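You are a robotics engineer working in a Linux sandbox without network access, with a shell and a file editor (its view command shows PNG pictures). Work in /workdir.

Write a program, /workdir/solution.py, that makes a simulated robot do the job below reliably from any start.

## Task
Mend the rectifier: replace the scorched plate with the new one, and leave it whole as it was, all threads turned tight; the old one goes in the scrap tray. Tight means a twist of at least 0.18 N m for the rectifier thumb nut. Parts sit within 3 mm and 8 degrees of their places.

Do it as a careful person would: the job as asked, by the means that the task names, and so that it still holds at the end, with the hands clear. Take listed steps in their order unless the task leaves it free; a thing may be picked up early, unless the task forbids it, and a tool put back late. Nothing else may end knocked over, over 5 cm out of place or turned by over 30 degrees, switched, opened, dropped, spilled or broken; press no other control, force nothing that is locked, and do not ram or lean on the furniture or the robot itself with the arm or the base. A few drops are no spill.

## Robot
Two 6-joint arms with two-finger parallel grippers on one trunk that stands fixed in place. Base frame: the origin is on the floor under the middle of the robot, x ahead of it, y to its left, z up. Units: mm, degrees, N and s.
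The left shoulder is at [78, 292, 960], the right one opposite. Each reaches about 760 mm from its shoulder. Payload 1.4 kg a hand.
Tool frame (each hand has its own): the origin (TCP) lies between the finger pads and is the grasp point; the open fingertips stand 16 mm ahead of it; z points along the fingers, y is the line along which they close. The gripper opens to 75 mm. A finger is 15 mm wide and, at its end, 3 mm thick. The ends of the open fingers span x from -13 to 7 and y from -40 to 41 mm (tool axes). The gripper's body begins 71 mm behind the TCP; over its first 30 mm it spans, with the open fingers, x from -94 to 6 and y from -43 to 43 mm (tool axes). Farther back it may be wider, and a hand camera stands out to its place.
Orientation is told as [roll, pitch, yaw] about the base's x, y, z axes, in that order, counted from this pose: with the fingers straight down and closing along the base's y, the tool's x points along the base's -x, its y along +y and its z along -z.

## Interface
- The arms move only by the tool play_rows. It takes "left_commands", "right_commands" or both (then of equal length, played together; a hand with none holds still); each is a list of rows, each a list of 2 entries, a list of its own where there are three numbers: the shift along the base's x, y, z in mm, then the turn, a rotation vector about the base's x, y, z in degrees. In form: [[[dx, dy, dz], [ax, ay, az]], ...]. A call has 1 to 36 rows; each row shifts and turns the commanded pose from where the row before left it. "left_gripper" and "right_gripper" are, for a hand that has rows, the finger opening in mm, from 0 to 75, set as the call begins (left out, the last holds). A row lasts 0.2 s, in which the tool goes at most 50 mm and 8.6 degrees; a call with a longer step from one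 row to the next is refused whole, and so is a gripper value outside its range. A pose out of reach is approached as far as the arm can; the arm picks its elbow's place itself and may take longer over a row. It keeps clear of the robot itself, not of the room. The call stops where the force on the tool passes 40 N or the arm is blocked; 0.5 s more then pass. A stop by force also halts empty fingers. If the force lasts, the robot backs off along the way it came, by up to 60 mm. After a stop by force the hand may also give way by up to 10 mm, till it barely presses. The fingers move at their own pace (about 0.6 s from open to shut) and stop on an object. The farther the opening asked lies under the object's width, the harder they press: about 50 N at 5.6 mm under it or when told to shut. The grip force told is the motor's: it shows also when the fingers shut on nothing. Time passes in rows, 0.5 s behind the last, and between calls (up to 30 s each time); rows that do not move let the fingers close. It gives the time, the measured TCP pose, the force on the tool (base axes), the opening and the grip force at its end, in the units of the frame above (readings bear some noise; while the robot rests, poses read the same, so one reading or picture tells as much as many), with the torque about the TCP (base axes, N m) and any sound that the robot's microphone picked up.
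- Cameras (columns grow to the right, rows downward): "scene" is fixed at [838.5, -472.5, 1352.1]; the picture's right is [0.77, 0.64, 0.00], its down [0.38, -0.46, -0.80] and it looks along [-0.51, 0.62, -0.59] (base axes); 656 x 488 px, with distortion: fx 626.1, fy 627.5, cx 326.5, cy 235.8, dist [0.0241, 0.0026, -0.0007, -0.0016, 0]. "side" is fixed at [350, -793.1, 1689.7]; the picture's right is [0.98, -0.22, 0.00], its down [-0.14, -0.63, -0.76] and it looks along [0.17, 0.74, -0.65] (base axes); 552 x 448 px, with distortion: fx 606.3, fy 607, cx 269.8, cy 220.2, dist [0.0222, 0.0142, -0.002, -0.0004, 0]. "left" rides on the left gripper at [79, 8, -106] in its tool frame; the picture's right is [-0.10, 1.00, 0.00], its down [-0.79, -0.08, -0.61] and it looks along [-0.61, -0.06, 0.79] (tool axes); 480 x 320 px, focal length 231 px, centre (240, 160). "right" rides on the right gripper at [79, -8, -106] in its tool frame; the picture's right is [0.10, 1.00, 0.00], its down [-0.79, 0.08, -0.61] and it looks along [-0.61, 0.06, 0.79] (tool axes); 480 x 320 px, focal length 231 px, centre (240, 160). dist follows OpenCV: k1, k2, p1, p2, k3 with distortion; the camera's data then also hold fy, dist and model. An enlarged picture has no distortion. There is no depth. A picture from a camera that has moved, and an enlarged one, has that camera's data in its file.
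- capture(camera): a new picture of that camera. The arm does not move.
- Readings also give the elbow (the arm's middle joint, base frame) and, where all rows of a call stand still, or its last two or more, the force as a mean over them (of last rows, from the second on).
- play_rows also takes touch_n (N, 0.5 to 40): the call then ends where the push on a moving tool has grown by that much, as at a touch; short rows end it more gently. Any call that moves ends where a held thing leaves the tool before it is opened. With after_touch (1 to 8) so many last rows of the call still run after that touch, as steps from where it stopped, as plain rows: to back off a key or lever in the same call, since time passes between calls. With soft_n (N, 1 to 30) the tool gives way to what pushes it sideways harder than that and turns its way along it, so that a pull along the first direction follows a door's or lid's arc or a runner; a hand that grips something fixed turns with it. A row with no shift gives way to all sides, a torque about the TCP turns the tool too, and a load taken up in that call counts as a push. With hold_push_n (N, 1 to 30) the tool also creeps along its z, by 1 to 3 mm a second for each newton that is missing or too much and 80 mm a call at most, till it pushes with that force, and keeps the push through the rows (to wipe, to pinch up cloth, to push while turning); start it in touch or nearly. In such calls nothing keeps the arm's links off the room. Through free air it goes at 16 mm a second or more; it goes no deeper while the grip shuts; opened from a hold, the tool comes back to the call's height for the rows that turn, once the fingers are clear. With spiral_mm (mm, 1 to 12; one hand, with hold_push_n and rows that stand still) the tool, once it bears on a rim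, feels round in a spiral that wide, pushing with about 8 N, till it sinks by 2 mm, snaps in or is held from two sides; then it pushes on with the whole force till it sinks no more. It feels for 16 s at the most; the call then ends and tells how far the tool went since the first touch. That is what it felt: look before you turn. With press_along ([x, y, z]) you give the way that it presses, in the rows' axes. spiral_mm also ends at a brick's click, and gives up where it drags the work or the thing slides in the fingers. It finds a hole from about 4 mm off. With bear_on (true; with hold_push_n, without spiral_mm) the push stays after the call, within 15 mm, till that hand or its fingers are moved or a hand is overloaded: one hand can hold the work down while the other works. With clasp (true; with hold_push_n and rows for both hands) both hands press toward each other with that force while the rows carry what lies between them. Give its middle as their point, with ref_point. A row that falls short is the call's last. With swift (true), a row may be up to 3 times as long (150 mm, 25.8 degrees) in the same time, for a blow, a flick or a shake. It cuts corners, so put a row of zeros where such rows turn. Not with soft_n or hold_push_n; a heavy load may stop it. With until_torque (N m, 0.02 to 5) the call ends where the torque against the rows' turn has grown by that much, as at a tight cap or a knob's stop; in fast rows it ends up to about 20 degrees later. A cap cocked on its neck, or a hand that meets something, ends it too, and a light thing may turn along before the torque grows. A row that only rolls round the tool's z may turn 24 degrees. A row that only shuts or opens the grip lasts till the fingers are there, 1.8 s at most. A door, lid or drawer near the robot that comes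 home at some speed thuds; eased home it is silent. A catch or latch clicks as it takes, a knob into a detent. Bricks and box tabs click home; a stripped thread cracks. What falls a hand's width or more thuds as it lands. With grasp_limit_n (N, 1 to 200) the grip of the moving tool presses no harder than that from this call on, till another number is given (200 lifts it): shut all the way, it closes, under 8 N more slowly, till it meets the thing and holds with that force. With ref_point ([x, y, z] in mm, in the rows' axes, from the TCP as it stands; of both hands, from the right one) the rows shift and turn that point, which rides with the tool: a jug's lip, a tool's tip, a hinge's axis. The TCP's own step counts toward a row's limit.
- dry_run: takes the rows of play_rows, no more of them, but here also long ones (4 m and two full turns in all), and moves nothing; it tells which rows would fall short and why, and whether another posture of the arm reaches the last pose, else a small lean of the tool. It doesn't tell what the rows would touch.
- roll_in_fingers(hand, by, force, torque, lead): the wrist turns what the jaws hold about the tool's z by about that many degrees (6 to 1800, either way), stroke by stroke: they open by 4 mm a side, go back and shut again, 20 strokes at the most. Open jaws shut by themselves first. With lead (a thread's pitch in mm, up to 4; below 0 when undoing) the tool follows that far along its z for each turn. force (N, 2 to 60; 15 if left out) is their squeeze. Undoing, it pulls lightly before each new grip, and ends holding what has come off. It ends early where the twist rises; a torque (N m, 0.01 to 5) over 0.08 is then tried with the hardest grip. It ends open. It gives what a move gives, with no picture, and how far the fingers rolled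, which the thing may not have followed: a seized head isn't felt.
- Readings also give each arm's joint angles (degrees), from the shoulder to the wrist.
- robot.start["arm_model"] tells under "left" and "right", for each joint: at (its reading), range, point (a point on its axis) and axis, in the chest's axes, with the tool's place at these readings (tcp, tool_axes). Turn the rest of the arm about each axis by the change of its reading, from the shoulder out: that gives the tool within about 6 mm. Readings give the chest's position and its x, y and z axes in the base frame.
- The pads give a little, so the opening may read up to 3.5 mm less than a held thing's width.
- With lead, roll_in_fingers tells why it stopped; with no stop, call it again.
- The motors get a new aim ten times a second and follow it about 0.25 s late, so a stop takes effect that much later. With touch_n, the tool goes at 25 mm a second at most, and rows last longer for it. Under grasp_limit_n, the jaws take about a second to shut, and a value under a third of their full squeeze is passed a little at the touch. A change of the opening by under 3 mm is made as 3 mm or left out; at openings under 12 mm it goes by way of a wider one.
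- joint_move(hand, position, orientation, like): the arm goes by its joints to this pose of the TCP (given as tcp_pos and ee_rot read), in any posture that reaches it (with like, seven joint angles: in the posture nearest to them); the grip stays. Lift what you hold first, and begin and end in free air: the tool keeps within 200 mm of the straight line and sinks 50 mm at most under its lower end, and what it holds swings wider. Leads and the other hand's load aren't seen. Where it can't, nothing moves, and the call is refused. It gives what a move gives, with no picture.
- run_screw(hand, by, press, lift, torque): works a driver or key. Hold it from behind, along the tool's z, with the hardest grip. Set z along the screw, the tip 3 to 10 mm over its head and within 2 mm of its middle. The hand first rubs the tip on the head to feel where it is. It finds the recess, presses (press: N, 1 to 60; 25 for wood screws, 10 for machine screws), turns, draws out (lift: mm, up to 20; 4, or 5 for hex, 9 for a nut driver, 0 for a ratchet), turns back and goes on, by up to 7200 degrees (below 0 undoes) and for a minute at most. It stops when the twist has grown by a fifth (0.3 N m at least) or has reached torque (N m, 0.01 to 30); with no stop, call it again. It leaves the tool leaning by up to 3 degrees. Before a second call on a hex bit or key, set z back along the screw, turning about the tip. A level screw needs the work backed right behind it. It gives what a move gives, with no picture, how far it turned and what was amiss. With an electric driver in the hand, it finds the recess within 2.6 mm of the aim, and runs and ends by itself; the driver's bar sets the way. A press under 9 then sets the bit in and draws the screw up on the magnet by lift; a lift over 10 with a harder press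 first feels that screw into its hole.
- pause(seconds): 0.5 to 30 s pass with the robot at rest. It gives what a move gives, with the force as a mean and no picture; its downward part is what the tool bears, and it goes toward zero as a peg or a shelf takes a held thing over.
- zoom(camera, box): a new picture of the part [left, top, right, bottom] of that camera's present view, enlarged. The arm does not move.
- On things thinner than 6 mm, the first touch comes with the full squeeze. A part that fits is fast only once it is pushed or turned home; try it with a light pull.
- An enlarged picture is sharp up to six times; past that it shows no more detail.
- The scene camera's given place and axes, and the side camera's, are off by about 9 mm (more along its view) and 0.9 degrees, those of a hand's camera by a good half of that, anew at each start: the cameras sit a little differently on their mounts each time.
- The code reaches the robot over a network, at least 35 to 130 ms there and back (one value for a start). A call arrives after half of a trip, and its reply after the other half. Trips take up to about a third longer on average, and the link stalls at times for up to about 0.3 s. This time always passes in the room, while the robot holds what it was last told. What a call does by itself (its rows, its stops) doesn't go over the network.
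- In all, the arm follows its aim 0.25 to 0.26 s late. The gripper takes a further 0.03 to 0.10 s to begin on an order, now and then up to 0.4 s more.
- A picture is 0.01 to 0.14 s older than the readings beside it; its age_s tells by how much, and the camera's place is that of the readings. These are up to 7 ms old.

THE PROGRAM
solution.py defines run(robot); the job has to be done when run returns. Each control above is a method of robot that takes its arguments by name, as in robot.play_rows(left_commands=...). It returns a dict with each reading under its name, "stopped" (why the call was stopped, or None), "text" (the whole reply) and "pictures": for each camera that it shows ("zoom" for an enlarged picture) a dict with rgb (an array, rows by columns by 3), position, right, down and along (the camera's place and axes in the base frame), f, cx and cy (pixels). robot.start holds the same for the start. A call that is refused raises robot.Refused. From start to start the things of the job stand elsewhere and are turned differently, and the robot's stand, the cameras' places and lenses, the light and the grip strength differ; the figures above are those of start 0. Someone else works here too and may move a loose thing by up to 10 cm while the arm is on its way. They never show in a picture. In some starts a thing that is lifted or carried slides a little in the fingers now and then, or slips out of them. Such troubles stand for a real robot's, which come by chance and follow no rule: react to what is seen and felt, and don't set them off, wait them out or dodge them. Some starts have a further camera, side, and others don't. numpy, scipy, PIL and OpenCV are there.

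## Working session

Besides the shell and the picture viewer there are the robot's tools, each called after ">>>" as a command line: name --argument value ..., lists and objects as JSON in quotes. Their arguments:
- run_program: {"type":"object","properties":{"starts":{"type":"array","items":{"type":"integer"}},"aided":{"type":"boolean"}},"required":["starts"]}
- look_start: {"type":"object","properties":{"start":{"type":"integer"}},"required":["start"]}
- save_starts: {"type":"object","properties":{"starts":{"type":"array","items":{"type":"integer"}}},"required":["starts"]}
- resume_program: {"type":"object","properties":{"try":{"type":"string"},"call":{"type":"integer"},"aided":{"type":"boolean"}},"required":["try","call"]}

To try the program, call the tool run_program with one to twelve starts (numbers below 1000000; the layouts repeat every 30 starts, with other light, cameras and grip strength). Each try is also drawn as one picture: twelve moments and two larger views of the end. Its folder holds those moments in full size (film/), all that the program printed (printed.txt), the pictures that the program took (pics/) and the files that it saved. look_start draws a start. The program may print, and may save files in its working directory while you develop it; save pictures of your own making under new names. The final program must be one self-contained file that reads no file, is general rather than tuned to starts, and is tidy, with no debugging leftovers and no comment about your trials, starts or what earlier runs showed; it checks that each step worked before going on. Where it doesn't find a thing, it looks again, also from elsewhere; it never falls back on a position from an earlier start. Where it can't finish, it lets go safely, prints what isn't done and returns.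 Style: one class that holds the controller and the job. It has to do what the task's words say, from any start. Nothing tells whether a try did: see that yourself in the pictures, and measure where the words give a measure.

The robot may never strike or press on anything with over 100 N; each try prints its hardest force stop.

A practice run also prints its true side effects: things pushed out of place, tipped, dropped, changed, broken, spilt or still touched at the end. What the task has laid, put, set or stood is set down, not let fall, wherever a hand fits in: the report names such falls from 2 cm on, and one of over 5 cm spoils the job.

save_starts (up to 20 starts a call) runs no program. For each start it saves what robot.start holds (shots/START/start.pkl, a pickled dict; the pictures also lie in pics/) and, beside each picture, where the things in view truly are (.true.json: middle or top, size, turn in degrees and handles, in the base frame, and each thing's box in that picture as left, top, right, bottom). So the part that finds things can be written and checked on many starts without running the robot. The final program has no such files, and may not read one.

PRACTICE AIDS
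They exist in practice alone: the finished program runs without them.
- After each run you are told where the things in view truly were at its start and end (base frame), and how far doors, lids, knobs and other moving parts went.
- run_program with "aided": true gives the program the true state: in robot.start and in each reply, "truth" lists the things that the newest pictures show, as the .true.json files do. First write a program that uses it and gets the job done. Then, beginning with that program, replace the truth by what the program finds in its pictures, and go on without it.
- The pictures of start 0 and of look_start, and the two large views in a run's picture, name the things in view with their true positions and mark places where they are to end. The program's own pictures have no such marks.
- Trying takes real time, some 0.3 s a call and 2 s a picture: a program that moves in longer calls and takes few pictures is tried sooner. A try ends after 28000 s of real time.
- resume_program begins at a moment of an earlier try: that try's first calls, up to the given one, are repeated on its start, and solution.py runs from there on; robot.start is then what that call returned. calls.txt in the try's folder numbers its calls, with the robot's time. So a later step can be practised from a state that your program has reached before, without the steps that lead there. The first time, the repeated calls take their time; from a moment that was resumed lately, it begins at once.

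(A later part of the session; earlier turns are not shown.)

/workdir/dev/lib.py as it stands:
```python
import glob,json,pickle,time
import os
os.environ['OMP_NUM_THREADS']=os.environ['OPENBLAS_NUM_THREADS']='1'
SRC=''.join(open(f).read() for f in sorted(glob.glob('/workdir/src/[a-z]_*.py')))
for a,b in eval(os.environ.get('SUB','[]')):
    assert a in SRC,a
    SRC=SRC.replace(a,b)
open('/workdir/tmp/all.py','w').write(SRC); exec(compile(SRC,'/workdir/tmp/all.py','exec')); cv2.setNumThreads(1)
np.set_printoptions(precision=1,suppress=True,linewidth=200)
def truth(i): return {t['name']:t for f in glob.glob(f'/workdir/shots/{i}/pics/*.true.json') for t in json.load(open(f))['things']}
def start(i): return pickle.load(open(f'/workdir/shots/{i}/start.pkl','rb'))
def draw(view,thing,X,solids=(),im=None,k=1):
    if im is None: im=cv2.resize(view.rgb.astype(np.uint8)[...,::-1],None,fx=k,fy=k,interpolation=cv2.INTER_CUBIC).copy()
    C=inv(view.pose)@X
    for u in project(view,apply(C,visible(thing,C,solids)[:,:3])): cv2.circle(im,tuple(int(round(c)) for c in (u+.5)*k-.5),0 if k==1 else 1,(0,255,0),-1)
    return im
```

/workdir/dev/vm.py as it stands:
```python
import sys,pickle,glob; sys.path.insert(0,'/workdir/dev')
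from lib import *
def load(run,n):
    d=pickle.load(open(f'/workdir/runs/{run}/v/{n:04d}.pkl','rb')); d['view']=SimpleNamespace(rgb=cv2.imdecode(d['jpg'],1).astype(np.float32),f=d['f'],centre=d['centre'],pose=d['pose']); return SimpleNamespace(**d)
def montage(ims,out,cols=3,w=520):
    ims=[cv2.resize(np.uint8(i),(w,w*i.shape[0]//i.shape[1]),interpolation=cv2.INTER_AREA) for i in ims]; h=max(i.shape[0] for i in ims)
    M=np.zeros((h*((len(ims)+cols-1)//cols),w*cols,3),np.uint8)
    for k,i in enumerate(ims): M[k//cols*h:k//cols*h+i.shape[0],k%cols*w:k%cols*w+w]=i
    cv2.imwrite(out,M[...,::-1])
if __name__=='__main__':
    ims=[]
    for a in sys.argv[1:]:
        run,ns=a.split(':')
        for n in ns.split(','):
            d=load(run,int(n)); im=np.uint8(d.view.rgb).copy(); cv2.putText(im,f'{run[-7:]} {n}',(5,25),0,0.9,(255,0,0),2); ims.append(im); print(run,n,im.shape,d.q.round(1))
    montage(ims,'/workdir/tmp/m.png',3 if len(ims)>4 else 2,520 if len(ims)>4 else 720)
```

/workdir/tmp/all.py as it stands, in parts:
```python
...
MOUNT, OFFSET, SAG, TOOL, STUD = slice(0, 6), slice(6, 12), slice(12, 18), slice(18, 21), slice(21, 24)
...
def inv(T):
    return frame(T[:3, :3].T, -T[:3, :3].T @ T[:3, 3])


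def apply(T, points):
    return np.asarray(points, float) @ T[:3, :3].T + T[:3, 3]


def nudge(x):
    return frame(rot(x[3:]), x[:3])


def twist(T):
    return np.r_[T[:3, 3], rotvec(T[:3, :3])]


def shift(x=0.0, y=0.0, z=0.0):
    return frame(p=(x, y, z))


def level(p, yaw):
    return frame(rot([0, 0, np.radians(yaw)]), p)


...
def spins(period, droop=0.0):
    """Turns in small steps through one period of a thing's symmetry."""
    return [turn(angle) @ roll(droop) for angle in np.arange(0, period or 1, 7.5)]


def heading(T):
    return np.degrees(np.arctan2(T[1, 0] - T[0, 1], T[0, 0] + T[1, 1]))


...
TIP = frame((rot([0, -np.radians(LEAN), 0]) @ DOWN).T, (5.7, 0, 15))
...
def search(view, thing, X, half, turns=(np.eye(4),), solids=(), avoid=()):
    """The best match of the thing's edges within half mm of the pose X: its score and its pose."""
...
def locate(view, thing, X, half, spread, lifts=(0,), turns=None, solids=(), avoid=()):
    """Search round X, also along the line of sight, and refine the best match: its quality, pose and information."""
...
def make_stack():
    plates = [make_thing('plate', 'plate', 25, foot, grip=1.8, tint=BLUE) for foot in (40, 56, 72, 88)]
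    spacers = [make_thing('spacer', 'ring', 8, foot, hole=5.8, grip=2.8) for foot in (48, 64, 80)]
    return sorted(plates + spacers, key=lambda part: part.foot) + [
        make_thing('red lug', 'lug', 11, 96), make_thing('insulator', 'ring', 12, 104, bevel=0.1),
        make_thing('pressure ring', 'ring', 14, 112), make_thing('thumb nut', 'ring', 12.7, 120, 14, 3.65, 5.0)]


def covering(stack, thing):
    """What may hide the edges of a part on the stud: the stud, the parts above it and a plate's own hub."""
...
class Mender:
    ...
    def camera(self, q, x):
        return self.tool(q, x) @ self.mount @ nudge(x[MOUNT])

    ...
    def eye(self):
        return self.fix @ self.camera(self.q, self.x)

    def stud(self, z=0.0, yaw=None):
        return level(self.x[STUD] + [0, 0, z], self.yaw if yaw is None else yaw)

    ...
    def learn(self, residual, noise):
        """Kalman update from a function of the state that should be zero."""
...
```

```bash
cd /workdir && sed -n '1,/bring spacer/p' runs/026_start43/printed.txt | grep -vE "stroke|settle" | cut -c1-170
```

```text
   0    0.0 recover 
   0    0.0   let_go 
   0    0.0 clear_right_arm 
   1    4.2 calibrate 
   1    4.2   find_stack 
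   5    7.7     stack [494.3 219.2 751.2] d [38.3  0.  45.3] fix [-0. -0. -0.] yaw -44.0 (-1, 0, 1) q=0.94
   7   13.4   stack [506.2 213.4 749.6] d [11.9 -5.8 -1.6] fix [ 0.1  0.  -0.3] yaw -44.6 (-1, 0, 1) q=0.95
   9   19.1   stack [506.1 211.4 748.9] d [-0.1 -2.  -0.7] fix [-0.1  0.1  0.2] yaw -44.7 (-1, 0, 1) q=0.93
  11   22.6   stack [506.4 210.8 747.3] d [ 0.3 -0.6 -1.5] fix [-0.5  0.5  0. ] yaw -44.8 (-1, 0, 1) q=0.93
  11   22.6   map_bench 
  18   34.6   calibrate_fingers 
  22   36.7   < calibrate_fingers  -> True 
  24   40.8   stack [506.3 209.5 749.6] d [ 0.4 -0.6 -1.3] fix [-0.7  0.1  0.1] yaw -44.8 (-1, 0, 1) q=0.95
  26   45.8   stack [506.7 209.5 749.7] d [0.4 0.  0.1] fix [-0.1  0.   0.1] yaw -45.0 (-1, 0, 1) q=0.96
  28   51.7   stack [506.8 209.4 749.6] d [ 0.1 -0.2 -0.1] fix [-0.2  0.4  0.1] yaw -45.0 (-1, 0, 1) q=0.94
  28   51.7 survey_bench 
  28   51.7   find scrap tray
  30   55.8     bench scrap tray 100 False S[42.2 32.6  0. ]y34 -> S[172.3  -9.6   0. ]y103 q=0.59
  31   55.8     bench scrap tray 100 False S[-91.2 -55.7   0. ]y34 -> S[-69.8  36.2  12.3]y90 q=0.16
  32   55.8     bench scrap tray 100 False S[ 130.6 -100.8    0. ]y34 -> S[172.2  -9.6   0.4]y103 q=0.57
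  33   55.8     bench scrap tray 100 False S[-46.1 166.    0. ]y34 -> S[-104.7  134.5   16. ]y90 q=0.16
  34   55.8     bench scrap tray 100 False S[  -2.8 -189.1    0. ]y34 -> S[  42.  -238.4    8. ]y94 q=0.04
  35   55.8     bench scrap tray 100 False S[-179.5   77.7    0. ]y34 -> S[-156.3   73.8   16.8]y90 q=0.21
  37   63.6     bench scrap tray 100 False S[-63.8  44.4   0. ]y34 -> S[ -8.2 150.6   0.2]y90 q=0.33
  38   63.6     bench scrap tray 100 False S[ 24.5 -89.    0. ]y34 -> S[ 67.1 -12.   15.5]y91 q=0.23
  39   63.6     bench scrap tray 100 False S[ 69.6 132.7   0. ]y34 -> S[  0.5 155.4  -7.9]y90 q=0.35
  40   63.6     bench scrap tray 100 False S[157.9  -0.7   0. ]y34 -> S[153.1  -6.2   9.2]y104 q=0.48
  41   63.6     bench scrap tray 100 False S[-152.2  177.8    0. ]y34 -> S[-32.1 137.7  24. ]y90 q=0.32
  42   63.6     bench scrap tray 100 False S[-18.8 266.1   0. ]y34 -> S[ -0.6 163.3  -7.9]y91 q=0.17
  44   71.4     bench scrap tray 100 False S[19.5 20.1  0. ]y34 -> S[145.3 -22.4  18.2]y104 q=0.49
  45   71.4     bench scrap tray 100 False S[-113.9  -68.2    0. ]y34 -> S[-113.1   17.8    0.1]y90 q=0.21
  46   71.4     bench scrap tray 100 False S[ 107.8 -113.3    0. ]y34 -> S[161.5 -14.5   6.9]y104 q=0.51
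  47   71.4     bench scrap tray 100 False S[-68.8 153.5   0. ]y34 -> S[-150.4  128.1   24. ]y90 q=0.11
  48   71.4     bench scrap tray 100 False S[ -25.6 -201.6    0. ]y34 -> S[  55.6 -240.6    8. ]y94 q=0.05
  49   71.4     bench scrap tray 100 False S[-202.3   65.2    0. ]y34 -> S[-195.7  142.     8.2]y90 q=0.25
  51   79.9     bench scrap tray 100 True S[21.3 18.3  0. ]y34 -> S[171.6  -8.3  -0.1]y104 q=0.85
  51   79.9     look_closely scrap tray
  53   84.2       bench scrap tray 30 True S[171.5  -8.3  -0. ]y104 -> S[177.6 -10.   -0.5]y103 q=0.70
  53   84.2     < look_closely  -> True 
  53   84.2   find new plate
  55   89.0     bench new plate 100 False S[40.9 30.9  0. ]y34 -> S[31.9 21.3 25. ]y90 q=0.44
  56   89.0     bench new plate 100 True S[-92.6 -57.4   0. ]y34 -> S[-149.6   -3.8   17.3]y90 q=0.68
  56   89.0     look_closely new plate
  58   94.6       bench new plate 30 True S[-149.6   -3.8   17.3]y90 -> S[-147.1    0.3   13.2]y90 q=0.95
  58   94.6     < look_closely  -> True 
  58   94.6   map_bench 
  64  103.6 take_apart 
  64  103.6   bring thumb nut park
  64  103.6     take_off thumb nut
  64  103.6       unscrew 
  66  106.5         stack [507.  209.3 749.6] d [ 0.3 -0.  -0. ] fix [-0.1 -0.1  0.1] yaw -45.0 (-1, 0, 1) q=0.94
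  66  106.5         < nut_arc  -> (-76.5,53.5) 
  68  109.6         stack [506.8 209.5 749.6] d [-0.3  0.1 -0.1] fix [ 0.1 -0.1  0.3] yaw -44.9 (-1, 0, 1) q=0.93
  68  109.6         < see_on_stud view thumb nut -> S[  0.    0.  119.9]y0 
  76  135.8         stack [507.3 209.  748.5] d [ 0.6 -0.4 -1.1] fix [-0.4  0.3  0.2] yaw -44.9 (-1, 0, 1) q=0.92
  76  135.8         < see_on_stud view thumb nut -> S[  0.    0.  121.9]y-0 
  85  164.3         stack [507.5 209.3 748.4] d [ 0.2  0.3 -0. ] fix [-0.1 -0.2  0.2] yaw -45.0 (-1, 0, 1) q=0.92
  85  164.3         < see_on_stud view thumb nut -> S[  0.    0.  122.5]y-0 
  92  188.9         stack [507.3 209.3 748.4] d [-0.2  0.  -0. ] fix [ 0.  -0.1  0.6] yaw -45.0 (-1, 0, 1) q=0.92
  92  188.9         < see_on_stud view thumb nut -> S[  0.    0.  123.3]y0 
  99  213.5         stack [506.8 209.3 748.4] d [-0.5 -0.  -0. ] fix [ 0.1 -0.   0.8] yaw -44.9 (-1, 0, 1) q=0.92
  99  213.5         < see_on_stud view thumb nut -> S[  0.    0.  125.4]y0 
 102  221.6         < comes_off 125.8 53.5 -> False tip S[  0.8  -3.3 129.1]y99 gap 24.4 F [-0.7, 2.3, -0.2] T 0.06
 106  232.7         < comes_off 126.2 53.5 -> False tip S[  1.5  -5.4 130.2]y99 gap 24.8 F [-2.3, 1.0, -0.8] T 0.0
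 110  243.7         < comes_off 126.5 53.5 -> False tip S[  1.3  -4.4 131.4]y99 gap 24.1 F [-1.6, 0.9, 0.5] T 0.0
 112  247.3         stack [506.5 208.5 748.4] d [-0.3 -0.8 -0. ] fix [0.1 0.4 0.6] yaw -43.8 (-1, 0, 1) q=0.93
 112  247.3         < see_on_stud view thumb nut -> S[  0.    0.  126.1]y-0 
 115  255.5         < comes_off 126.5 53.5 -> False tip S[  0.6  -4.7 130.8]y98 gap 24.6 F [-2.4, 1.4, 0.6] T 0.03
 118  265.1         < comes_off 126.8 53.5 -> True tip S[  0.4  -3.3 141.9]y97 gap 24.8 F [-2.0, 0.6, -1.7] T -0.01
 119  266.7       < lift_off  -> None tip S[  1.2  -3.  153.7]y97 gap 24.8 F [1.2, -0.4, -0.3] T 0.0
 119  266.7     park thumb nut
 119  266.7       < parking_pose thumb nut -> S[ -6.3 -95.2   7.3]y0 
 121  274.9       < release  -> None tip S[ -6.8 -93.7   4.4]y0 gap 47.9 F [0.9, 0.7, -0.8] T 0.05
 123  276.5       bench thumb nut 12 True S[ -3.1 -93.3   0. ]y1 -> S[ -4.8 -93.4  -1.7]y1 q=0.75
 123  276.5   bring pressure ring park
 123  276.5     take_off pressure ring
 125  280.9       stack [506.2 208.4 748.3] d [-0.2 -0.1 -0. ] fix [0.2 0.1 0.4] yaw -43.6 (-1, 0, 1) q=0.95
 125  280.9       < see_on_stud view pressure ring -> S[  0.    0.  112.9]y0 
 127  283.6       stack [506.9 208.3 746.9] d [ 0.6 -0.1 -1.4] fix [-0.3  0.2  0.8] yaw -43.7 (-1, 0, 1) q=0.95
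 131  291.9       < grasp pressure ring S[  0.    0.  111.5]y30 S[-225.  -503.7 -744.9]y44 -> None tip S[ -4.4  -1.6 113.4]y30 gap 25.1 F [-1.5, 0.8, -0.9] T 0.03
 132  294.6       < lift_off  -> None tip S[ -4.2  -2.5 146.8]y30 gap 25.1 F [-0.7, -0.1, -0.7] T -0.02
 132  294.6     park pressure ring
 132  294.6       < parking_pose pressure ring -> S[-55.3 -86.2   5.6]y0 
 134  300.5       < release  -> None tip S[-58.  -86.6   4.6]y0 gap 49.9 F [0.0, -0.7, 0.1] T 0.0
 136  302.1       bench pressure ring 12 True S[-53.4 -86.6   0. ]y0 -> S[-54.  -86.9  -2.2]y0 q=0.78
 136  302.1   bring insulator park
 136  302.1     take_off insulator
 138  306.5       stack [506.5 209.3 746.5] d [-0.4  1.  -0.4] fix [ 0.2 -0.5  0.2] yaw -43.4 (-1, 0, 1) q=0.95
 138  306.5       < see_on_stud view insulator -> S[  0.    0.  104.2]y0 
 140  309.4       stack [507.2 209.2 745.1] d [ 0.7 -0.  -1.4] fix [-0.4  0.1  0.6] yaw -43.5 (-1, 0, 1) q=0.93
 142  312.6       < grasp insulator S[  0.    0.  103.5]y30 S[-227.1 -503.5 -743.1]y43 -> None tip S[ -3.   -2.4 104.8]y30 gap 21.9 F [0.0, 0.2, -0.9] T -0.03
 143  315.4       < lift_off  -> None tip S[ -2.2  -1.4 146.6]y30 gap 21.9 F [1.6, -0.2, 0.9] T 0.02
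 143  315.4     park insulator
 143  315.4       < parking_pose insulator -> S[ 33.3 -97.2   6.9]y0 
 145  321.3       < release  -> None tip S[ 32.2 -95.2   5.1]y1 gap 45.8 F [0.3, 0.9, 0.8] T 0.01
 147  322.9       bench insulator 12 True S[ 36.3 -95.8   0. ]y1 -> S[ 36.3 -94.6  -1.2]y1 q=0.70
 147  322.9   bring red lug park
 147  322.9     take_off red lug
 149  326.9       stack [506.4 209.1 744.6] d [-0.7 -0.2 -0.5] fix [0.3 0.1 0. ] yaw -43.4 (-1, 0, 1) q=0.94
 149  326.9       < see_on_stud view red lug -> S[ 0.   0.  96.5]y1 
 151  332.3       stack [506.9 208.8 742.8] d [ 0.5 -0.3 -1.8] fix [-0.3  0.3  0.5] yaw -43.3 (-1, 0, 1) q=0.92
 154  338.2       < grasp red lug S[ 0.  -0.1 97.1]y1 S[-219.4 -512.2 -740.8]y43 -> None tip S[ -3.4 -13.   96.5]y1 gap 48.0 F [-0.7, 0.1, 0.2] T 0.01
 155  341.2       < lift_off  -> None tip S[ -2.7 -12.5 148.7]y1 gap 48.0 F [-1.0, 1.1, -0.8] T -0.02
 155  341.2     park red lug
 155  341.2       < parking_pose red lug -> S[-102.4  -76.8    8.7]y0 
 157  346.7       < release  -> None tip S[-105.6  -76.4    7. ]y0 gap 71.0 F [-0.2, -0.1, -0.1] T 0.02
 159  348.3       bench red lug 12 True S[-102.2  -62.8    0. ]y0 -> S[-101.3  -62.3   -0.7]y-1 q=0.80
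 159  348.3   bring plate park
 159  348.3     take_off plate
 161  352.8       stack [506.  209.3 741.9] d [-0.9  0.4 -0.9] fix [ 0.4 -0.2 -0.1] yaw -43.4 (-1, 0, 1) q=0.95
 161  352.8       < see_on_stud view plate -> S[ 0.   0.  88.1]y0 
 163  357.4       stack [506.6 209.2 741. ] d [ 0.6 -0.  -0.9] fix [-0.4  0.1  0.6] yaw -43.4 (-1, 0, 1) q=0.94
 166  363.6       < grasp plate S[ 0.   0.  87.5]y-0 S[-227.5 -502.7 -739.2]y43 -> None tip S[-2.6 -0.3 89.8]y-0 gap 48.8 F [-0.2, 0.5, 0.0] T -0.02
 167  367.0       < lift_off  -> None tip S[ -3.2  -0.3 146.6]y-0 gap 48.8 F [0.4, 1.2, -1.1] T 0.02
 167  367.0     park plate
 167  367.0       < parking_pose plate -> S[-109.1  -84.8   11.9]y0 
 168  371.7     XX park plate RuntimeError('something lies in the way') tip S[-111.1  -84.7    9.6]y-0 gap 48.8 F [0.5, 0.2, -1.6] T 0.01
 168  371.7   XX bring plate park RuntimeError('something lies in the way') tip S[-111.1  -84.7    9.6]y-0 gap 48.8 F [0.5, 0.2, -1.6] T 0.01
 168  371.7 XX take_apart  RuntimeError('something lies in the way') tip S[-111.1  -84.7    9.6]y-0 gap 48.8 F [0.5, 0.2, -1.6] T 0.01
Trouble: something lies in the way
 168  371.7 recover 
 168  371.7   let_go 
 168  371.7     park plate
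 168  371.7       < parking_pose plate -> S[ -86.7 -141.5   11.9]y0 
 170  376.3       < release  -> None tip S[ -91.3 -141.5    9.2]y-1 gap 71.8 F [0.9, -0.4, -1.0] T -0.02
 172  377.9       bench plate 12 True S[ -88.7 -142.3    0. ]y-1 -> S[ -89.2 -142.6   -0.5]y-1 q=0.95
 172  377.9 take_apart 
 172  377.9   bring spacer park
```

```bash
cd /workdir && grep " stack " runs/024_start43/printed.txt | cut -c1-120 | awk 'NR<=9 || NR%3==0'; for r in runs/02[346]_start*; do echo $r $(grep " stack \[" $r/printed.txt | sed -n '8p;$p' | sed 's/.*stack \(\[[^]]*\]\).*/\1/'); done
```

```text
   5    7.6     stack [494.3 219.6 750.7] d [38.1  0.1 44.9] fix [-0. -0. -0.] yaw -43.9 (-1, 0, 1) q=0.94
   7   13.1   stack [506.8 213.3 749.3] d [12.6 -6.3 -1.4] fix [ 0.1  0.  -0.3] yaw -44.7 (-1, 0, 1) q=0.95
   9   18.6   stack [506.7 211.4 748.8] d [-0.1 -1.9 -0.5] fix [-0.1  0.1  0.2] yaw -44.9 (-1, 0, 1) q=0.94
  11   21.9   stack [507.  210.7 747.2] d [ 0.3 -0.7 -1.6] fix [-0.5  0.5  0.1] yaw -45.0 (-1, 0, 1) q=0.93
  25   42.0   stack [506.9 209.3 749.6] d [ 0.4 -0.7 -1.5] fix [-0.8  0.2  0.2] yaw -45.0 (-1, 0, 1) q=0.95
  27   46.8   stack [507.  209.4 749.6] d [ 0.1  0.1 -0. ] fix [-0.2 -0.2 -0.2] yaw -45.0 (-1, 0, 1) q=0.96
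  29   52.6   stack [507.  209.2 749.4] d [ 0.  -0.2 -0.2] fix [-0.2  0.3 -0. ] yaw -45.2 (-1, 0, 1) q=0.94
  31   55.3         stack [506.7 208.5 749.4] d [-0.3 -0.7  0. ] fix [ 0.1  0.3 -0. ] yaw -45.2 (-1, 0, 1) q=0.94
  33   58.2         stack [506.9 208.9 749.5] d [0.2 0.5 0.1] fix [-0.1 -0.3  0.3] yaw -45.1 (-1, 0, 1) q=0.92
  59  141.6         stack [507.2 209.2 748.6] d [-0.3  0.  -0.1] fix [-0.  -0.   0.8] yaw -45.1 (-1, 0, 1) q=0.93
 101  245.1       stack [506.2 208.8 748.4] d [-0.4 -0.3 -0.1] fix [0.3 0.2 0.2] yaw -44.7 (-1, 0, 1) q=0.95
 120  277.0       stack [507.4 209.6 746. ] d [ 0.9  0.1 -1.4] fix [-0.5  0.1  0.5] yaw -44.6 (-1, 0, 1) q=0.93
 146  323.2       stack [506.6 209.7 743.5] d [-0.9  0.6 -0.9] fix [ 0.4 -0.2 -0. ] yaw -44.6 (-1, 0, 1) q=0.95
 164  357.2       stack [506.7 208.8 740.4] d [ 0.1 -0.7 -1. ] fix [-0.1  0.4  0.9] yaw -44.6 None q=0.86
runs/023_start0 [545.4 142.3 742.6] [545.4 144.8 743.7]
runs/023_start3 [475.8 208.9 739.7] [473.4 206.3 740.1]
runs/023_start5 [482.5 137.1 740.4] [481. 137.3 738.9]
runs/023_start8 [552.4 136.6 740.1] [554.6 139.2 739.1]
runs/024_start30 [547.9 143.5 737.1] [546. 145.3 739.9]
runs/024_start32 [505.2 178.3 735. ] [503.2 177.9 739.4]
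runs/024_start34 [510.5 113.7 737.7] [508.7 116.3 740.5]
runs/024_start37 [500.4 183.4 734.4] [499.6 183.9 738.4]
runs/024_start38 [552.4 135.1 739.8] [553.4 135.9 739. ]
runs/024_start39 [514.3 166.8 739.7] [513.1 167.8 739.6]
runs/024_start41 [511.6 110.2 737.2] [511.3 112. 737.7]
runs/024_start42 [514.2 35.9 738.7] [514.3 38.3 738.7]
runs/024_start43 [506.7 208.5 749.4] [507.4 209.4 738.8]
runs/024_start46 [398.8 66. 738.1] [397.7 69.7 739.3]
runs/024_start49 [446.7 26.1 740.3] [447.1 28.1 738.1]
runs/024_start56 [483.3 132.8 743.3] [481.6 133. 740. ]
runs/026_start32 [505. 178.3 735.1] [503.6 177.2 739.5]
runs/026_start42 [514.8 36.5 737.2] [514.5 35.3 737.6]
runs/026_start43 [507. 209.3 749.6] [502.6 210. 739. ]
```

```bash
cd /workdir && cat > tmp/t10.py <<'E'
import sys,glob,pickle,numpy as np; sys.path.insert(0,'/workdir/dev')
from lib import *
for r in sorted(glob.glob('/workdir/runs/02[346]_start*')):
    fs=sorted(glob.glob(r+'/ck*.pkl'),key=lambda f:int(f.split('ck')[-1][:-4]))
    if not fs: continue
    T=truth(int(r.split('start')[1])%30)['scorched plate']['centre']
    for f in (fs[0],fs[-1]):
        d=pickle.load(open(f,'rb')); x=d['x']
        print(r[-11:],f.split('ck')[-1][:-4].rjust(4),'mount',x[:3],np.degrees(x[3:6]),'off',x[6:12],'sag',x[13:18],'tool',x[18:21],'err',x[21:]-[T[0],T[1],740])
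E
python tmp/t10.py
```

```text
/023_start0   31 mount [ 1.6  0.9 -1.3] [-0.7 -0.6  0.2] off [ 0.  -0.5 -0.2  1.3  1.9 -2.7] sag [ 0.4  0.1  2.1  2.2 -0. ] tool [-1.2 -0.1  0.5] err [-1.6  6.7  2.4]
/023_start0  143 mount [ 2.2  1.  -1.2] [-0.7 -0.8  0. ] off [ 0.2 -0.5 -0.1  1.5  2.1 -2.9] sag [ 0.3 -0.1  1.9  2.3 -0. ] tool [-1.1  0.1  0.4] err [-2.9  6.1  3. ]
/023_start3   29 mount [ 4.2  3.7 -5.2] [0.4 0.3 0.3] off [-0.1 -0.5  0.3 -0.1 -0.2 -1.1] sag [ 0.2  0.3  2.2  2.4 -0. ] tool [0.1 0.4 0. ] err [-1.2  0.1 -0.5]
/023_start3  379 mount [ 4.3  3.5 -5.3] [0.4 0.2 0.3] off [-0.  -0.8  0.7 -0.1 -0.2 -1.3] sag [ 0.2  0.2  1.8  2.5 -0. ] tool [0.2 0.4 0. ] err [-2.7 -0.2  0.2]
/023_start5   31 mount [ 3.4 -5.2  9.7] [ 0.2  0.2 -0.1] off [ 0.1 -0.3 -0.5 -0.6  0.5  0.3] sag [ 0.5  0.1  2.2  2.2 -0. ] tool [-0.9  0.2  0.4] err [ 5.5 -0.3  0.5]
/023_start5  567 mount [ 3.5 -5.4  9.6] [ 0.1  0.2 -0.1] off [ 0.1 -0.5  0.3 -0.9  0.6  0.3] sag [ 0.4 -0.1  1.6  2.5 -0. ] tool [-0.6  0.3  0.3] err [ 4.1  2.5 -1. ]
/023_start8   29 mount [ 0.2  3.6 14.1] [ 0.5 -0.2 -0.4] off [-0.1 -0.5 -0.3 -0.8 -0.2  1. ] sag [ 0.4  0.2  2.3  2.4 -0. ] tool [ 0.2 -0.4 -0.1] err [ 4.  -1.6  0.5]
/023_start8  144 mount [ 0.3  3.6 14.1] [ 0.5 -0.3 -0.4] off [-0.1 -0.3 -0.1 -0.9 -0.2  1.1] sag [ 0.3  0.2  2.1  2.4 -0. ] tool [ 0.2 -0.4 -0. ] err [ 4.6 -1.1 -0.8]
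024_start30   36 mount [ 2.6 -1.2 -4.9] [-0.2 -0.3  0.3] off [ 0.1 -0.1  0.1  0.4  2.3 -2.7] sag [ 0.5  0.1  2.2  2.3 -0. ] tool [-1.   0.6  0.3] err [ 0.1  6.8 -3.1]
024_start30  354 mount [ 2.8 -1.5 -4.9] [-0.4 -0.3  0.2] off [ 0.3 -0.3  0.7  0.8  2.5 -2.7] sag [ 0.3 -0.6  1.1  2.7 -0. ] tool [-0.6  0.7  0.1] err [-0.4  9.  -0.5]
024_start32   39 mount [-5.3  3.   1.9] [0.5 0.  0.3] off [-0.1 -0.   0.7  1.   1.5 -0.5] sag [0.4 0.6 2.4 2.3 0. ] tool [-0.4  0.1  0.1] err [-7.8  5.5 -4.9]
024_start32  225 mount [-5.3  3.2  2. ] [0.5 0.  0.2] off [-0.1 -0.5  0.4  1.8  1.5 -0.4] sag [0.4 0.4 2.3 2.3 0. ] tool [-0.4  0.1  0.1] err [-9.8  4.9 -0.6]
024_start34   39 mount [ 0.9  4.4 -3.1] [0.4 0.2 0.5] off [-0.1 -0.1  0.4  0.7  2.7 -2.5] sag [ 0.2  0.3  2.1  2.4 -0. ] tool [0.2 1.4 0.1] err [-2.4 11.2 -2.4]
024_start34  249 mount [ 1.4  3.7 -3.2] [0.1 0.  0.4] off [-0.   0.   0.7  1.3  3.  -2.6] sag [-0.1 -0.3  1.5  2.6 -0. ] tool [ 0.4  1.6 -0. ] err [-3.8 13.1 -0.4]
024_start37   29 mount [-1.6 -2.3 -6.8] [0.8 0.2 0.4] off [ 0.   0.1  1.   1.8  3.3 -1.5] sag [0.2 0.6 2.3 2.3 0. ] tool [-0.8  1.   0.3] err [-12.2  11.4  -5.9]
024_start37  321 mount [-1.6 -2.3 -6.8] [0.8 0.2 0.4] off [ 0.  -0.4  0.7  2.6  3.3 -1.6] sag [0.2 0.6 2.1 2.4 0. ] tool [-0.6  1.1  0.2] err [-13.2  13.2  -1.4]
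024_start38   41 mount [-4.8  2.6 -8.3] [ 0.4 -0.3 -0.6] off [-0.1 -0.4 -0.3 -0.9 -0.2  1.9] sag [0.4 0.2 2.3 2.3 0. ] tool [-0.5 -0.   0.2] err [ 4.5 -2.1  0. ]
024_start38  150 mount [-4.8  2.6 -8.3] [ 0.4 -0.3 -0.6] off [-0.1 -0.3 -0.2 -0.9 -0.2  1.9] sag [0.3 0.2 2.2 2.4 0. ] tool [-0.5  0.   0.2] err [ 4.7 -2.5 -0.1]
024_start39   31 mount [-0.  -1.1  4.3] [ 0.7  0.1 -0.4] off [ 0.  -0.3 -0.3 -0.1 -0.6  2.1] sag [ 0.5  0.2  2.3  2.3 -0. ] tool [-0.7 -0.1  0.2] err [ 1.4 -5.  -0.2]
024_start39  161 mount [ 0.2 -1.4  4.2] [ 0.6  0.1 -0.5] off [-0.  -0.4  0.  -0.2 -0.5  2. ] sag [ 0.3  0.2  1.9  2.5 -0. ] tool [-0.5  0.   0.2] err [ 0.2 -5.2 -0.1]
024_start41   34 mount [-1.4 -2.3  0.8] [ 0.4 -0.3 -0.1] off [ 0.1 -0.1  0.2  0.7  3.5  0.3] sag [ 0.3  0.3  2.2  2.4 -0. ] tool [-0.6 -0.7  0.2] err [-1.3  7.7 -2.8]
024_start41  129 mount [-1.2 -2.4  0.8] [ 0.4 -0.4 -0.2] off [ 0.1 -0.2  0.4  0.8  3.7  0.3] sag [ 0.2  0.1  1.9  2.5 -0. ] tool [-0.5 -0.7  0.1] err [-1.7  9.4 -2.3]
024_start42   45 mount [-4.3  1.   0.1] [ 0.1 -0.2 -0. ] off [ 0.  -0.3  0.  -0.   2.1 -0.1] sag [0.4 0.2 2.2 2.3 0. ] tool [-0.5 -0.   0.2] err [ 1.5  4.5 -1.5]
024_start42  294 mount [-4.1  0.6  0. ] [-0.  -0.3 -0.1] off [ 0.1 -0.2  0.4  0.   2.3 -0.3] sag [ 0.2 -0.   1.8  2.5  0. ] tool [-0.4 -0.   0.2] err [ 0.6  5.7 -1.4]
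024_start43   29 mount [-4.5  2.8  1.8] [-0.3  0.   0.3] off [ 0.2 -0.6 -2.4 -3.6  0.4 -1. ] sag [ 0.7 -0.7  2.1  2.3  0. ] tool [-0.1  0.2  0.3] err [30.   0.2  9.4]
024_start43  198 mount [-4.5  2.6  1.8] [-0.3  0.   0.4] off [ 0.1 -0.5 -0.7 -5.5  0.4 -1. ] sag [ 0.5 -0.4  1.7  2.5  0. ] tool [-0.2  0.2  0.3] err [29.7 -0.2  0.4]
024_start46   68 mount [-0.  -4.6 16.2] [ 0.2 -0.  -0.4] off [ 0.1 -0.1  0.6  1.3  1.9  2.1] sag [ 0.4  0.4  2.2  2.3 -0. ] tool [-0.7 -0.7  0.2] err [-8.2 -0.8 -1.9]
024_start46  155 mount [ 0.2 -5.1 16.1] [-0.  -0.1 -0.5] off [ 0.1 -0.4  1.   1.6  2.1  2.2] sag [ 0.3  0.2  1.8  2.5 -0. ] tool [-0.3 -0.6  0.1] err [-9.4  2.6 -1.4]
024_start49   53 mount [-2.5 -4.3 10.6] [-0.  -0.1 -0.5] off [ 0.1 -0.1 -0.6 -0.7 -0.4  2. ] sag [0.4 0.1 2.2 2.3 0. ] tool [-0.3 -0.3  0.1] err [ 4.6 -5.7  0.3]
024_start49  364 mount [-2.5 -4.4 10.5] [-0.1 -0.1 -0.5] off [ 0.1 -0.2  0.2 -1.2 -0.3  2. ] sag [ 0.4 -0.1  1.8  2.5  0. ] tool [-0.1 -0.3  0. ] err [ 5.1 -4.  -1.9]
024_start56   31 mount [-1.6  1.2  2.4] [-0.2  0.2  0.3] off [ 0.1 -0.5 -0.5 -0.9 -1.4 -0.6] sag [ 0.3  0.   2.2  2.3 -0. ] tool [-0.4  0.3  0.1] err [ 6.3 -4.7  3.1]
024_start56  349 mount [-1.6  0.7  2.4] [-0.4  0.2  0.3] off [-0.  -0.3  0.4 -1.5 -1.2 -0.5] sag [ 0.1 -0.3  1.5  2.6  0. ] tool [-0.1  0.3 -0. ] err [ 5.7 -2.3  0.1]
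026_start32   67 mount [-5.8  3.1  2. ] [0.5 0.2 0.3] off [-0.1  0.   0.7  1.   1.5 -0.1] sag [0.2 0.6 2.4 2.3 0. ] tool [-0.4  0.3  0.2] err [-7.9  4.9 -5.1]
026_start32  415 mount [-6.1  2.9  2. ] [0.4 0.3 0.4] off [ 0.  -0.1  0.4  2.2  1.4  0. ] sag [ 0.2 -0.2  2.2  2.3  0. ] tool [0.1 0.  0.2] err [-9.6  3.4 -0.5]
026_start42   64 mount [-4.6  1.   0. ] [ 0.1 -0.1  0.1] off [ 0.  -0.1  0.  -0.2  2.  -0.2] sag [0.4 0.1 2.2 2.3 0. ] tool [-0.3  0.1  0.1] err [ 2.1  4.3 -3.4]
026_start42  611 mount [-4.7  1.4  0.1] [ 0.3 -0.1 -0. ] off [ 0.1  0.5  0.5 -0.3  2.2  0.2] sag [-0.2 -0.5  1.8  2.4 -0. ] tool [-0.1  0.1  0.2] err [ 1.5  3.7 -2.5]
026_start43   64 mount [-4.5  2.7  1.8] [-0.3  0.   0.3] off [ 0.2 -0.7 -2.4 -3.6  0.5 -0.9] sag [ 0.7 -0.7  2.1  2.3  0. ] tool [-0.3  0.3  0.3] err [29.8  0.4  9.6]
026_start43  172 mount [-4.7  2.5  1.8] [-0.4  0.1  0.4] off [ 0.1 -0.5 -0.8 -5.3  0.4 -0.9] sag [ 0.5 -0.4  1.8  2.4  0. ] tool [-0.2  0.2  0.3] err [29.6  0.2  1. ]
```

```bash
cd /workdir && grep -E "^ *[0-9]+ +[0-9.]+ {1,3}[a-z]" runs/026_start42/printed.txt | cut -c1-100; grep -E "settle" runs/026_start42/printed.txt | awk '{print $1}' | tr '\n' ' '; sed -n '/screw_on/,$p' runs/026_start42/printed.txt | cut -c1-170 | sed -n '1,40p'; ls -l --time-style=full-iso runs/026_start*/ck*.pkl | awk '{print $7,$9}' | sort | cut -c1-8,19- | tr '\n' ' '
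```

```text
   0    0.0 recover 
   0    0.0   let_go 
   0    0.0 clear_right_arm 
   1    4.2 calibrate 
   1    4.2   find_stack 
   7   14.5   stack [513.9  36.4 737.4] d [-2.9 -2.7  0.4] fix [ 0.2 -0.1 -0.1] yaw -45.6 (-1, 0, 1)
   9   20.1   stack [514.5  36.7 736. ] d [ 0.6  0.3 -1.4] fix [-0.1  0.   0.4] yaw -45.3 (-1, 0, 1)
  11   23.7   stack [514.8  36.5 735.8] d [ 0.3 -0.2 -0.2] fix [ 0.2  0.6 -0.6] yaw -45.7 (-1, 0, 1)
  11   23.7   map_bench 
  18   36.1   calibrate_fingers 
  24   42.2   stack [514.7  36.4 737.2] d [-0.2  0.2  1.4] fix [ 0.2 -0.2  0.7] yaw -45.8 (-1, 0, 1)
  26   47.0   stack [514.9  36.3 736.6] d [ 0.2 -0.2 -0.6] fix [ 0.3  0.5 -0.2] yaw -45.9 (-1, 0, 1)
  28   53.3   stack [515.1  36.3 736.6] d [ 0.2 -0.  -0. ] fix [-0.6 -0.7  0.7] yaw -45.5 (-1, 0, 1)
  28   53.3 survey_bench 
  28   53.3   find scrap tray
  53   85.1   find new plate
  58   94.9   map_bench 
  64  103.2 take_apart 
  64  103.2   bring thumb nut park
 208  453.1   bring pressure ring park
 220  476.6   bring insulator park
 236  508.5   bring red lug park
 250  540.1   bring plate park
 261  566.1   bring spacer park
 273  591.6 scrap_old_plate 
 273  591.6   bring scorched plate scrap
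 294  636.9 put_together 
 294  636.9   bring new plate put_on
 313  672.5   bring spacer put_on
 332  709.0   bring plate put_on
 350  743.1   bring red lug put_on
 368  779.3   bring insulator put_on
 384  809.8   bring pressure ring put_on
 401  840.4   bring thumb nut put_on
 418  871.2   screw_on 
 611 1283.2   inspect 
 614 1286.1 withdraw 
70 76 82 140 171 188 214 230 244 267 285 298 304 318 324 337 343 354 361 372 378 395 413 424 445 485 569 580 596 604  418  871.2   screw_on 
 420  874.4     stack [514.6  36.9 737.3] d [-0.   0.2 -0. ] fix [ 0.  -0.1  0.8] yaw -45.5 (-1, 0, 1) q=0.92
 420  874.4     < nut_arc  -> (-60.1,-0.1) 
 422  877.4     stack [514.4  36.  737.3] d [-0.2 -0.9  0. ] fix [0.1 0.5 0.4] yaw -45.5 (-1, 0, 1) q=0.89
 422  877.4     < see_on_stud view thumb nut -> S[  0.    0.  126.2]y0 
 424  882.2     < settle S[ -2.8  -2.9 131.2]y45 (2.5,2.5,2.2) -> None tip S[ -1.9  -2.1 132.2]y45 gap 44.2 F [0.9, -0.6, 0.8] T -0.02
 425  886.1     < stroke -0.1 -60.1 126.2 2.5 -> None tip S[ -4.1   1.5 131.8]y-14 gap 24.6 F [-2.0, 0.6, -0.3] T 0.08
 428  893.7     < stroke -0.1 -60.1 126.0 2.5 -> None tip S[ -3.2   1.7 132.6]y-13 gap 24.6 F [3.1, -1.3, 4.1] T 0.05
 430  896.7     stack [514.1  35.5 737.3] d [-0.3 -0.5  0.1] fix [0.2 0.3 0.5] yaw -45.5 (-1, 0, 1) q=0.89
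 430  896.7     < see_on_stud view thumb nut -> S[  0.   0. 126.]y-0 
 431  901.2     < stroke -0.1 -60.1 126.0 2.5 -> None tip S[ -3.3   1.  132.2]y-14 gap 24.8 F [0.3, 1.1, 0.9] T 0.05
 433  907.5     < stroke -0.1 -60.1 125.8 2.5 -> None tip S[ -2.7   0.8 131.9]y-14 gap 24.8 F [-2.2, 1.1, 0.3] T 0.07
 435  910.3     stack [514.2  35.5 737.4] d [ 0. -0.  0.] fix [ 0.  -0.   0.1] yaw -45.5 (-1, 0, 1) q=0.88
 435  910.3     < see_on_stud view thumb nut -> S[  0.    0.  125.8]y0 
 436  915.2     < stroke -0.1 -60.1 125.8 2.5 -> None tip S[ -2.9   0.9 132. ]y-14 gap 24.6 F [0.6, -0.5, 0.2] T 0.09
 439  922.8     < stroke -0.1 -60.1 125.7 2.5 -> None tip S[ -4.2   0.8 130.3]y-13 gap 24.6 F [-0.1, 1.5, 0.1] T 0.06
 441  925.6     stack [514.2  35.5 737.4] d [0.1 0.  0. ] fix [-0.  -0.   0.3] yaw -45.5 (-1, 0, 1) q=0.88
 441  925.6     < see_on_stud view thumb nut -> S[  0.    0.  125.7]y-0 
 442  929.9     < stroke -0.1 -60.1 125.7 2.5 -> None tip S[ -3.3   1.1 132.6]y-14 gap 24.6 F [-2.0, 1.5, -0.8] T 0.08
 445  936.2     < settle S[ -2.8  -2.9 130.5]y45 (2.5,2.5,2.2) -> None tip S[ -1.2  -4.3 132.2]y45 gap 43.7 F [-1.4, 0.1, -0.4] T -0.01
 446  940.0     < stroke -0.1 -60.1 125.5 2.5 -> None tip S[ -5.    2.4 131.7]y-14 gap 24.6 F [-4.1, 2.1, 0.0] T 0.02
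 448  943.0     stack [514.2  35.6 737.5] d [0. 0. 0.] fix [-0.  -0.   0.4] yaw -45.5 (-1, 0, 1) q=0.89
 448  943.0     < see_on_stud view thumb nut -> S[  0.    0.  125.6]y-0 
 450  948.8     < stroke -0.1 -60.1 125.6 2.5 -> None tip S[ -3.5   1.1 131. ]y-14 gap 24.6 F [-3.4, 1.4, 0.1] T 0.07
 452  955.5     < stroke -0.1 -60.1 125.4 2.5 -> None tip S[ -3.6   1.4 130. ]y-14 gap 24.4 F [-0.7, 1.9, 0.5] T 0.04
 454  958.3     stack [513.9  35.2 737.5] d [-0.3 -0.3  0. ] fix [0.2 0.2 0.4] yaw -45.5 (-1, 0, 1) q=0.89
 454  958.3     < see_on_stud view thumb nut -> S[  0.    0.  125.4]y0 
 455  963.2     < stroke -0.1 -60.1 125.4 2.5 -> None tip S[ -2.    1.4 131.7]y-14 gap 24.4 F [-0.8, 0.7, -0.4] T 0.06
 457  969.4     < stroke -0.1 -60.1 125.3 2.5 -> None tip S[ -4.    2.2 131. ]y-14 gap 24.2 F [1.6, 0.0, 0.6] T 0.05
 459  972.2     stack [514.   35.1 737.5] d [ 0.1 -0.1  0. ] fix [-0.   0.   0.4] yaw -45.5 (-1, 0, 1) q=0.89
 459  972.2     < see_on_stud view thumb nut -> S[  0.    0.  125.4]y-0 
 460  976.7     < stroke -0.1 -60.1 125.4 2.5 -> None tip S[ -3.5   1.9 132.2]y-14 gap 24.2 F [-0.1, 0.4, 0.5] T 0.04
 463  984.3     < stroke -0.1 -60.1 125.2 2.5 -> None tip S[ -3.    2.1 130.7]y-13 gap 24.2 F [2.3, -0.3, 1.6] T 0.05
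 465  987.2     stack [513.9  35.3 737.6] d [-0.1  0.2  0. ] fix [ 0.1 -0.1  0.2] yaw -45.5 (-1, 0, 1) q=0.88
 465  987.2     < see_on_stud view thumb nut -> S[  0.    0.  123.4]y-0 
 466  991.6     < stroke -0.1 -60.1 123.4 2.5 -> None tip S[ -2.6   2.1 129.6]y-14 gap 24.2 F [0.0, -0.2, 0.7] T 0.06
 468  998.7     < stroke -0.1 -60.1 123.2 2.5 -> None tip S[ -2.2   1.  129.3]y-14 gap 24.2 F [3.4, -0.7, 1.5] T 0.05
 470 1001.5     stack [513.9  35.3 737.6] d [0. 0. 0.] fix [0.  0.  0.1] yaw -45.5 (-1, 0, 1) q=0.88
 470 1001.5     < see_on_stud view thumb nut -> S[  0.    0.  123.1]y-0 
 471 1006.3     < stroke -0.1 -60.1 123.1 2.5 -> None tip S[ -2.3   1.5 128.4]y-14 gap 24.4 F [-3.0, 1.5, -0.1] T 0.09
18:48:38 runs/026_start42/ck64.pkl 18:48:41 runs/026_start43/ck64.pkl 18:48:47 runs/026_start32/ck67.pkl 18:58:47 runs/026_start43/ck123.pkl 18:58:50 runs/026_start32/ck125.pkl 18:59:41 runs/026_start43/ck136.pkl 18:59:46 runs/026_start32/ck138.pkl 19:00:30 runs/026_start43/ck147.pkl 19:00:31 runs/026_start32/ck149.pkl 19:01:29 runs/026_start32/ck161.pkl 19:01:31 runs/026_start43/ck159.pkl 19:02:18 runs/026_start32/ck173.pkl 19:02:29 runs/026_start43/ck172.pkl 19:03:10 runs/026_start32/ck184.pkl 19:04:15 runs/026_start32/ck200.pkl 19:05:29 runs/026_start32/ck220.pkl 19:06:37 runs/026_start32/ck239.pkl 19:07:31 runs/026_start32/ck255.pkl 19:08:32 runs/026_start32/ck272.pkl 19:09:10 runs/026_start42/ck208.pkl 19:09:26 runs/026_start32/ck287.pkl 19:09:53 runs/026_start42/ck220.pkl 19:10:14 runs/026_start32/ck302.pkl 19:10:45 runs/026_start42/ck236.pkl 19:11:07 runs/026_start32/ck318.pkl 19:11:40 runs/026_start42/ck250.pkl 19:12:24 runs/026_start42/ck261.pkl 19:13:06 runs/026_start42/ck273.pkl 19:14:20 runs/026_start42/ck294.pkl 19:15:31 runs/026_start42/ck313.pkl 19:16:38 runs/026_start42/ck332.pkl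 19:17:35 runs/026_start42/ck350.pkl 19:18:45 runs/026_start42/ck368.pkl 19:19:34 runs/026_start42/ck384.pkl 19:20:49 runs/026_start42/ck401.pkl 19:22:29 runs/026_start42/ck418.pkl 19:26:49 runs/026_start32/ck415.pkl 19:48:30 runs/026_start42/ck611.pkl 
```

```bash
cd /workdir && cat > tmp/kf1.py <<'E'
import sys,os,re; sys.path.insert(0,'/workdir/dev')
from vm import *
out={}
runs=sorted(r.split('/')[-1] for r in glob.glob('/workdir/runs/02[346]_start*'))
for run in runs[int(sys.argv[1])::2]:
    rec=[]
    for l in open(f'/workdir/runs/{run}/printed.txt'):
        if re.search(r' stack \[',l):
            n=int(l.split()[0]); d=load(run,n); S=make_stack()[:len(d.stack)]; p=[a for a in S if a.shape=='plate'][-1]
            if 'None' in l: p.tint=None
            xs=np.array(re.search(r'stack \[([^\]]*)\]',l)[1].split(),float)
            q,X,H=locate(d.view,p,d.stud@shift(z=p.foot),4 if len(rec)>3 else 14,(20,20,.1),(0,) if len(rec)>3 else (-5,0,5),turns=spins(90),solids=covering(S,p))
            if q>.6: rec.append(('s',n,d.q,inv(d.view.pose)@X,heading(X),H,p.foot))
            if len(rec)>45: break
        if 'calibrate_fingers  -> True' in l: rec.append(('f',))
    out[run]=rec; print(run,len(rec),flush=True)
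pickle.dump(out,open(f'/workdir/tmp/kf{sys.argv[1]}.pkl','wb'))
E
(python tmp/kf1.py 0 > tmp/o1 2>&1 & sleep 2; python tmp/kf1.py 1 > tmp/o2 2>&1; wait); cat tmp/o1 tmp/o2 | tr '\n' ' '
```

```text
023_start0 21 023_start5 46 024_start30 46 024_start34 33 024_start38 22 024_start41 21 024_start43 27 024_start49 46 026_start32 46 026_start43 25 023_start3 46 023_start8 21 024_start32 29 024_start37 46 024_start39 25 024_start42 34 024_start46 21 024_start56 46 026_start42 46 
```

```bash
cd /workdir && cat > tmp/kf2.py <<'E'
import sys,os,re; sys.path.insert(0,'/workdir/dev')
from vm import *
D={**pickle.load(open('/workdir/tmp/kf0.pkl','rb')),**pickle.load(open('/workdir/tmp/kf1.pkl','rb'))}
def replay(run,off,sag,sag0,off0,loc=(0.9,0.005)):
    ck=pickle.load(open(sorted(glob.glob(f'/workdir/runs/{run}/ck*.pkl'),key=lambda f:int(f.split('ck')[-1][:-4]))[0],'rb'))
    m=Mender.__new__(Mender); m.__dict__.update({k:v for k,v in ck.items() if k!='start'})
    seen_tip=apply(inv(m.mount@nudge(m.x[MOUNT])),TIP[:3,3]); T=truth(int(run.split('start')[1])%30)['scorched plate']['centre']
    m.x=np.zeros(24); m.x[SAG]=sag0; m.x[OFFSET]=off0; m.x[STUD]=[T[0],T[1],740]
    m.cov=np.diag(np.r_[5,5,12,[.012]*3,off,sag,[1.5]*3,[50]*3]**2); k=0; after=None; inn=[]; zs=[]
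    for r in D[run]:
        if r[0]=='f':
            m.learn(lambda x: apply(m.mount @ nudge(x[MOUNT]), seen_tip) - TIP[:3, 3], 0.05 ** 2 * np.eye(3)); after=0; continue
        _,n,q,seen,yaw,H,foot=r
        res=lambda x: twist(inv(seen) @ inv(m.camera(q, x)) @ level(x[STUD] + [0, 0, foot], yaw))
        if after is not None: after+=1
        if after and after>3: m.cov[STUD,STUD]+=np.diag([1,1,0]); inn.append(res(m.x)[:5]*[1,1,1,57,57])
        m.learn(res,np.linalg.inv(H)+np.diag([loc[0]]*3+[loc[1]]*2+[1])**2)
        if after and after>=3: zs.append(m.x[STUD][2]-740)
    return np.array(inn),zs,m.x
for name,a in dict(old=([1.5]*6,[.01,1,1,1,1,.5],[0,.5,.3,2.3,2.3,0],[0]*6),
   A=([.5,.6,.6,2.5,2.5,2.5],[.01,.6,.6,.6,.6,.5],[0,.5,.3,2.3,2.3,0],[0]*6),
   B=([.5,.4,.4,2.5,2.5,2.5],[.01,.4,.4,.6,.6,.5],[0,.5,.1,2.0,2.4,0],[0]*6),
   C=([.5,.6,.6,2.5,2.5,2.5],[.01,.6,.6,.8,.6,.5],[0,.5,0,1.8,2.4,0],[0]*6)).items():
    R=[replay(r,*a) for r in sorted(D)]
    print(name,'innov',np.array2string(np.sqrt(np.mean(np.vstack([r[0] for r in R])**2,0)),precision=2),'\n z first',np.array([r[1][0] for r in R]),'\n z last ',np.array([r[1][-1] for r in R]))
    X=np.array([r[2] for r in R]); print(' mean',np.array2string(X.mean(0)[:21],precision=2),'\n sd  ',np.array2string(X.std(0)[:21],precision=2),flush=True)
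E
python tmp/kf2.py
```

```text
old innov [0.56 0.7  0.55 0.21 0.27] 
 z first [-0.8 -0.4  0.5  0.4 -3.  -4.9 -2.3 -5.9  0.2 -0.2 -2.7 -1.4  9.4 -2.   0.3  3.1 -5.1 -3.3  9.7] 
 z last  [ 1.2 -0.1 -0.7 -0.9 -0.1 -0.6 -0.3 -1.2 -0.9 -0.3 -2.3 -1.4 -1.1 -0.7 -1.8  0.2 -0.1 -2.7 -1.2]
 mean [-1.41  0.31  1.88  0.   -0.    0.    0.01 -0.34  0.31 -0.26  1.2  -0.21  0.    0.26 -0.02  1.8   2.48 -0.   -0.24  0.16  0.14] 
 sd   [3.18 2.96 6.54 0.01 0.   0.01 0.09 0.25 0.4  2.23 1.42 1.56 0.   0.19 0.3  0.3  0.11 0.   0.3  0.5  0.1 ]
A innov [0.49 0.69 0.55 0.21 0.27] 
 z first [-1.1 -0.8 -2.4 -2.8 -3.2 -1.9 -0.4 -1.3 -3.1 -2.2 -2.  -2.7 -4.1  0.3 -2.5 -1.  -1.8 -4.  -4. ] 
 z last  [ 1.1 -0.5 -1.7 -2.8 -0.9 -0.2  0.3 -0.6 -2.7 -1.2 -1.5 -1.8 -6.   1.1 -2.6 -1.1 -0.  -2.5 -6.9]
 mean [-1.42  0.29  1.88  0.   -0.    0.    0.   -0.14  0.06 -0.35  1.21 -0.24  0.    0.24  0.18  2.09  2.37 -0.   -0.26  0.14  0.16] 
 sd   [3.15 2.96 6.54 0.01 0.   0.   0.01 0.08 0.09 2.61 1.43 1.87 0.   0.12 0.16 0.14 0.05 0.   0.3  0.37 0.1 ]
B innov [0.48 0.69 0.56 0.21 0.27] 
 z first [-1.2 -1.  -2.4 -2.8 -3.  -1.2 -0.6 -0.7 -3.  -2.2 -2.  -2.7 -4.9  0.7 -2.5 -1.5 -1.1 -3.6 -4.8] 
 z last  [ 0.4 -0.5 -1.7 -2.7 -1.1 -0.1  0.3 -0.3 -2.6 -1.3 -1.5 -1.9 -5.9  1.4 -2.5 -1.3 -0.1 -2.5 -6.6]
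 mean [-1.44  0.3   1.88  0.   -0.    0.    0.   -0.12  0.04 -0.3   1.19 -0.23  0.    0.27  0.09  1.83  2.46 -0.   -0.26  0.14  0.16] 
 sd   [3.14 2.96 6.54 0.01 0.   0.   0.01 0.05 0.05 2.62 1.43 1.86 0.   0.08 0.09 0.14 0.05 0.   0.3  0.37 0.1 ]
C innov [0.49 0.68 0.56 0.21 0.27] 
 z first [-0.3  0.  -1.5 -2.  -2.5 -1.1  0.4 -0.6 -2.3 -1.3 -1.3 -1.9 -3.   0.9 -1.8 -0.1 -1.  -3.2 -2.9] 
 z last  [ 1.7 -0.2 -1.2 -2.2 -0.6  0.3  0.8 -0.3 -2.1 -0.6 -1.  -1.5 -5.3  1.6 -2.3 -0.6  0.3 -2.3 -6.3]
 mean [-1.44  0.31  1.88  0.   -0.    0.    0.   -0.15  0.13 -0.23  1.19 -0.24  0.    0.22  0.01  1.54  2.45 -0.   -0.23  0.13  0.15] 
 sd   [3.15 2.96 6.54 0.01 0.   0.   0.01 0.08 0.09 2.6  1.43 1.86 0.   0.12 0.14 0.22 0.04 0.   0.3  0.37 0.1 ]
```

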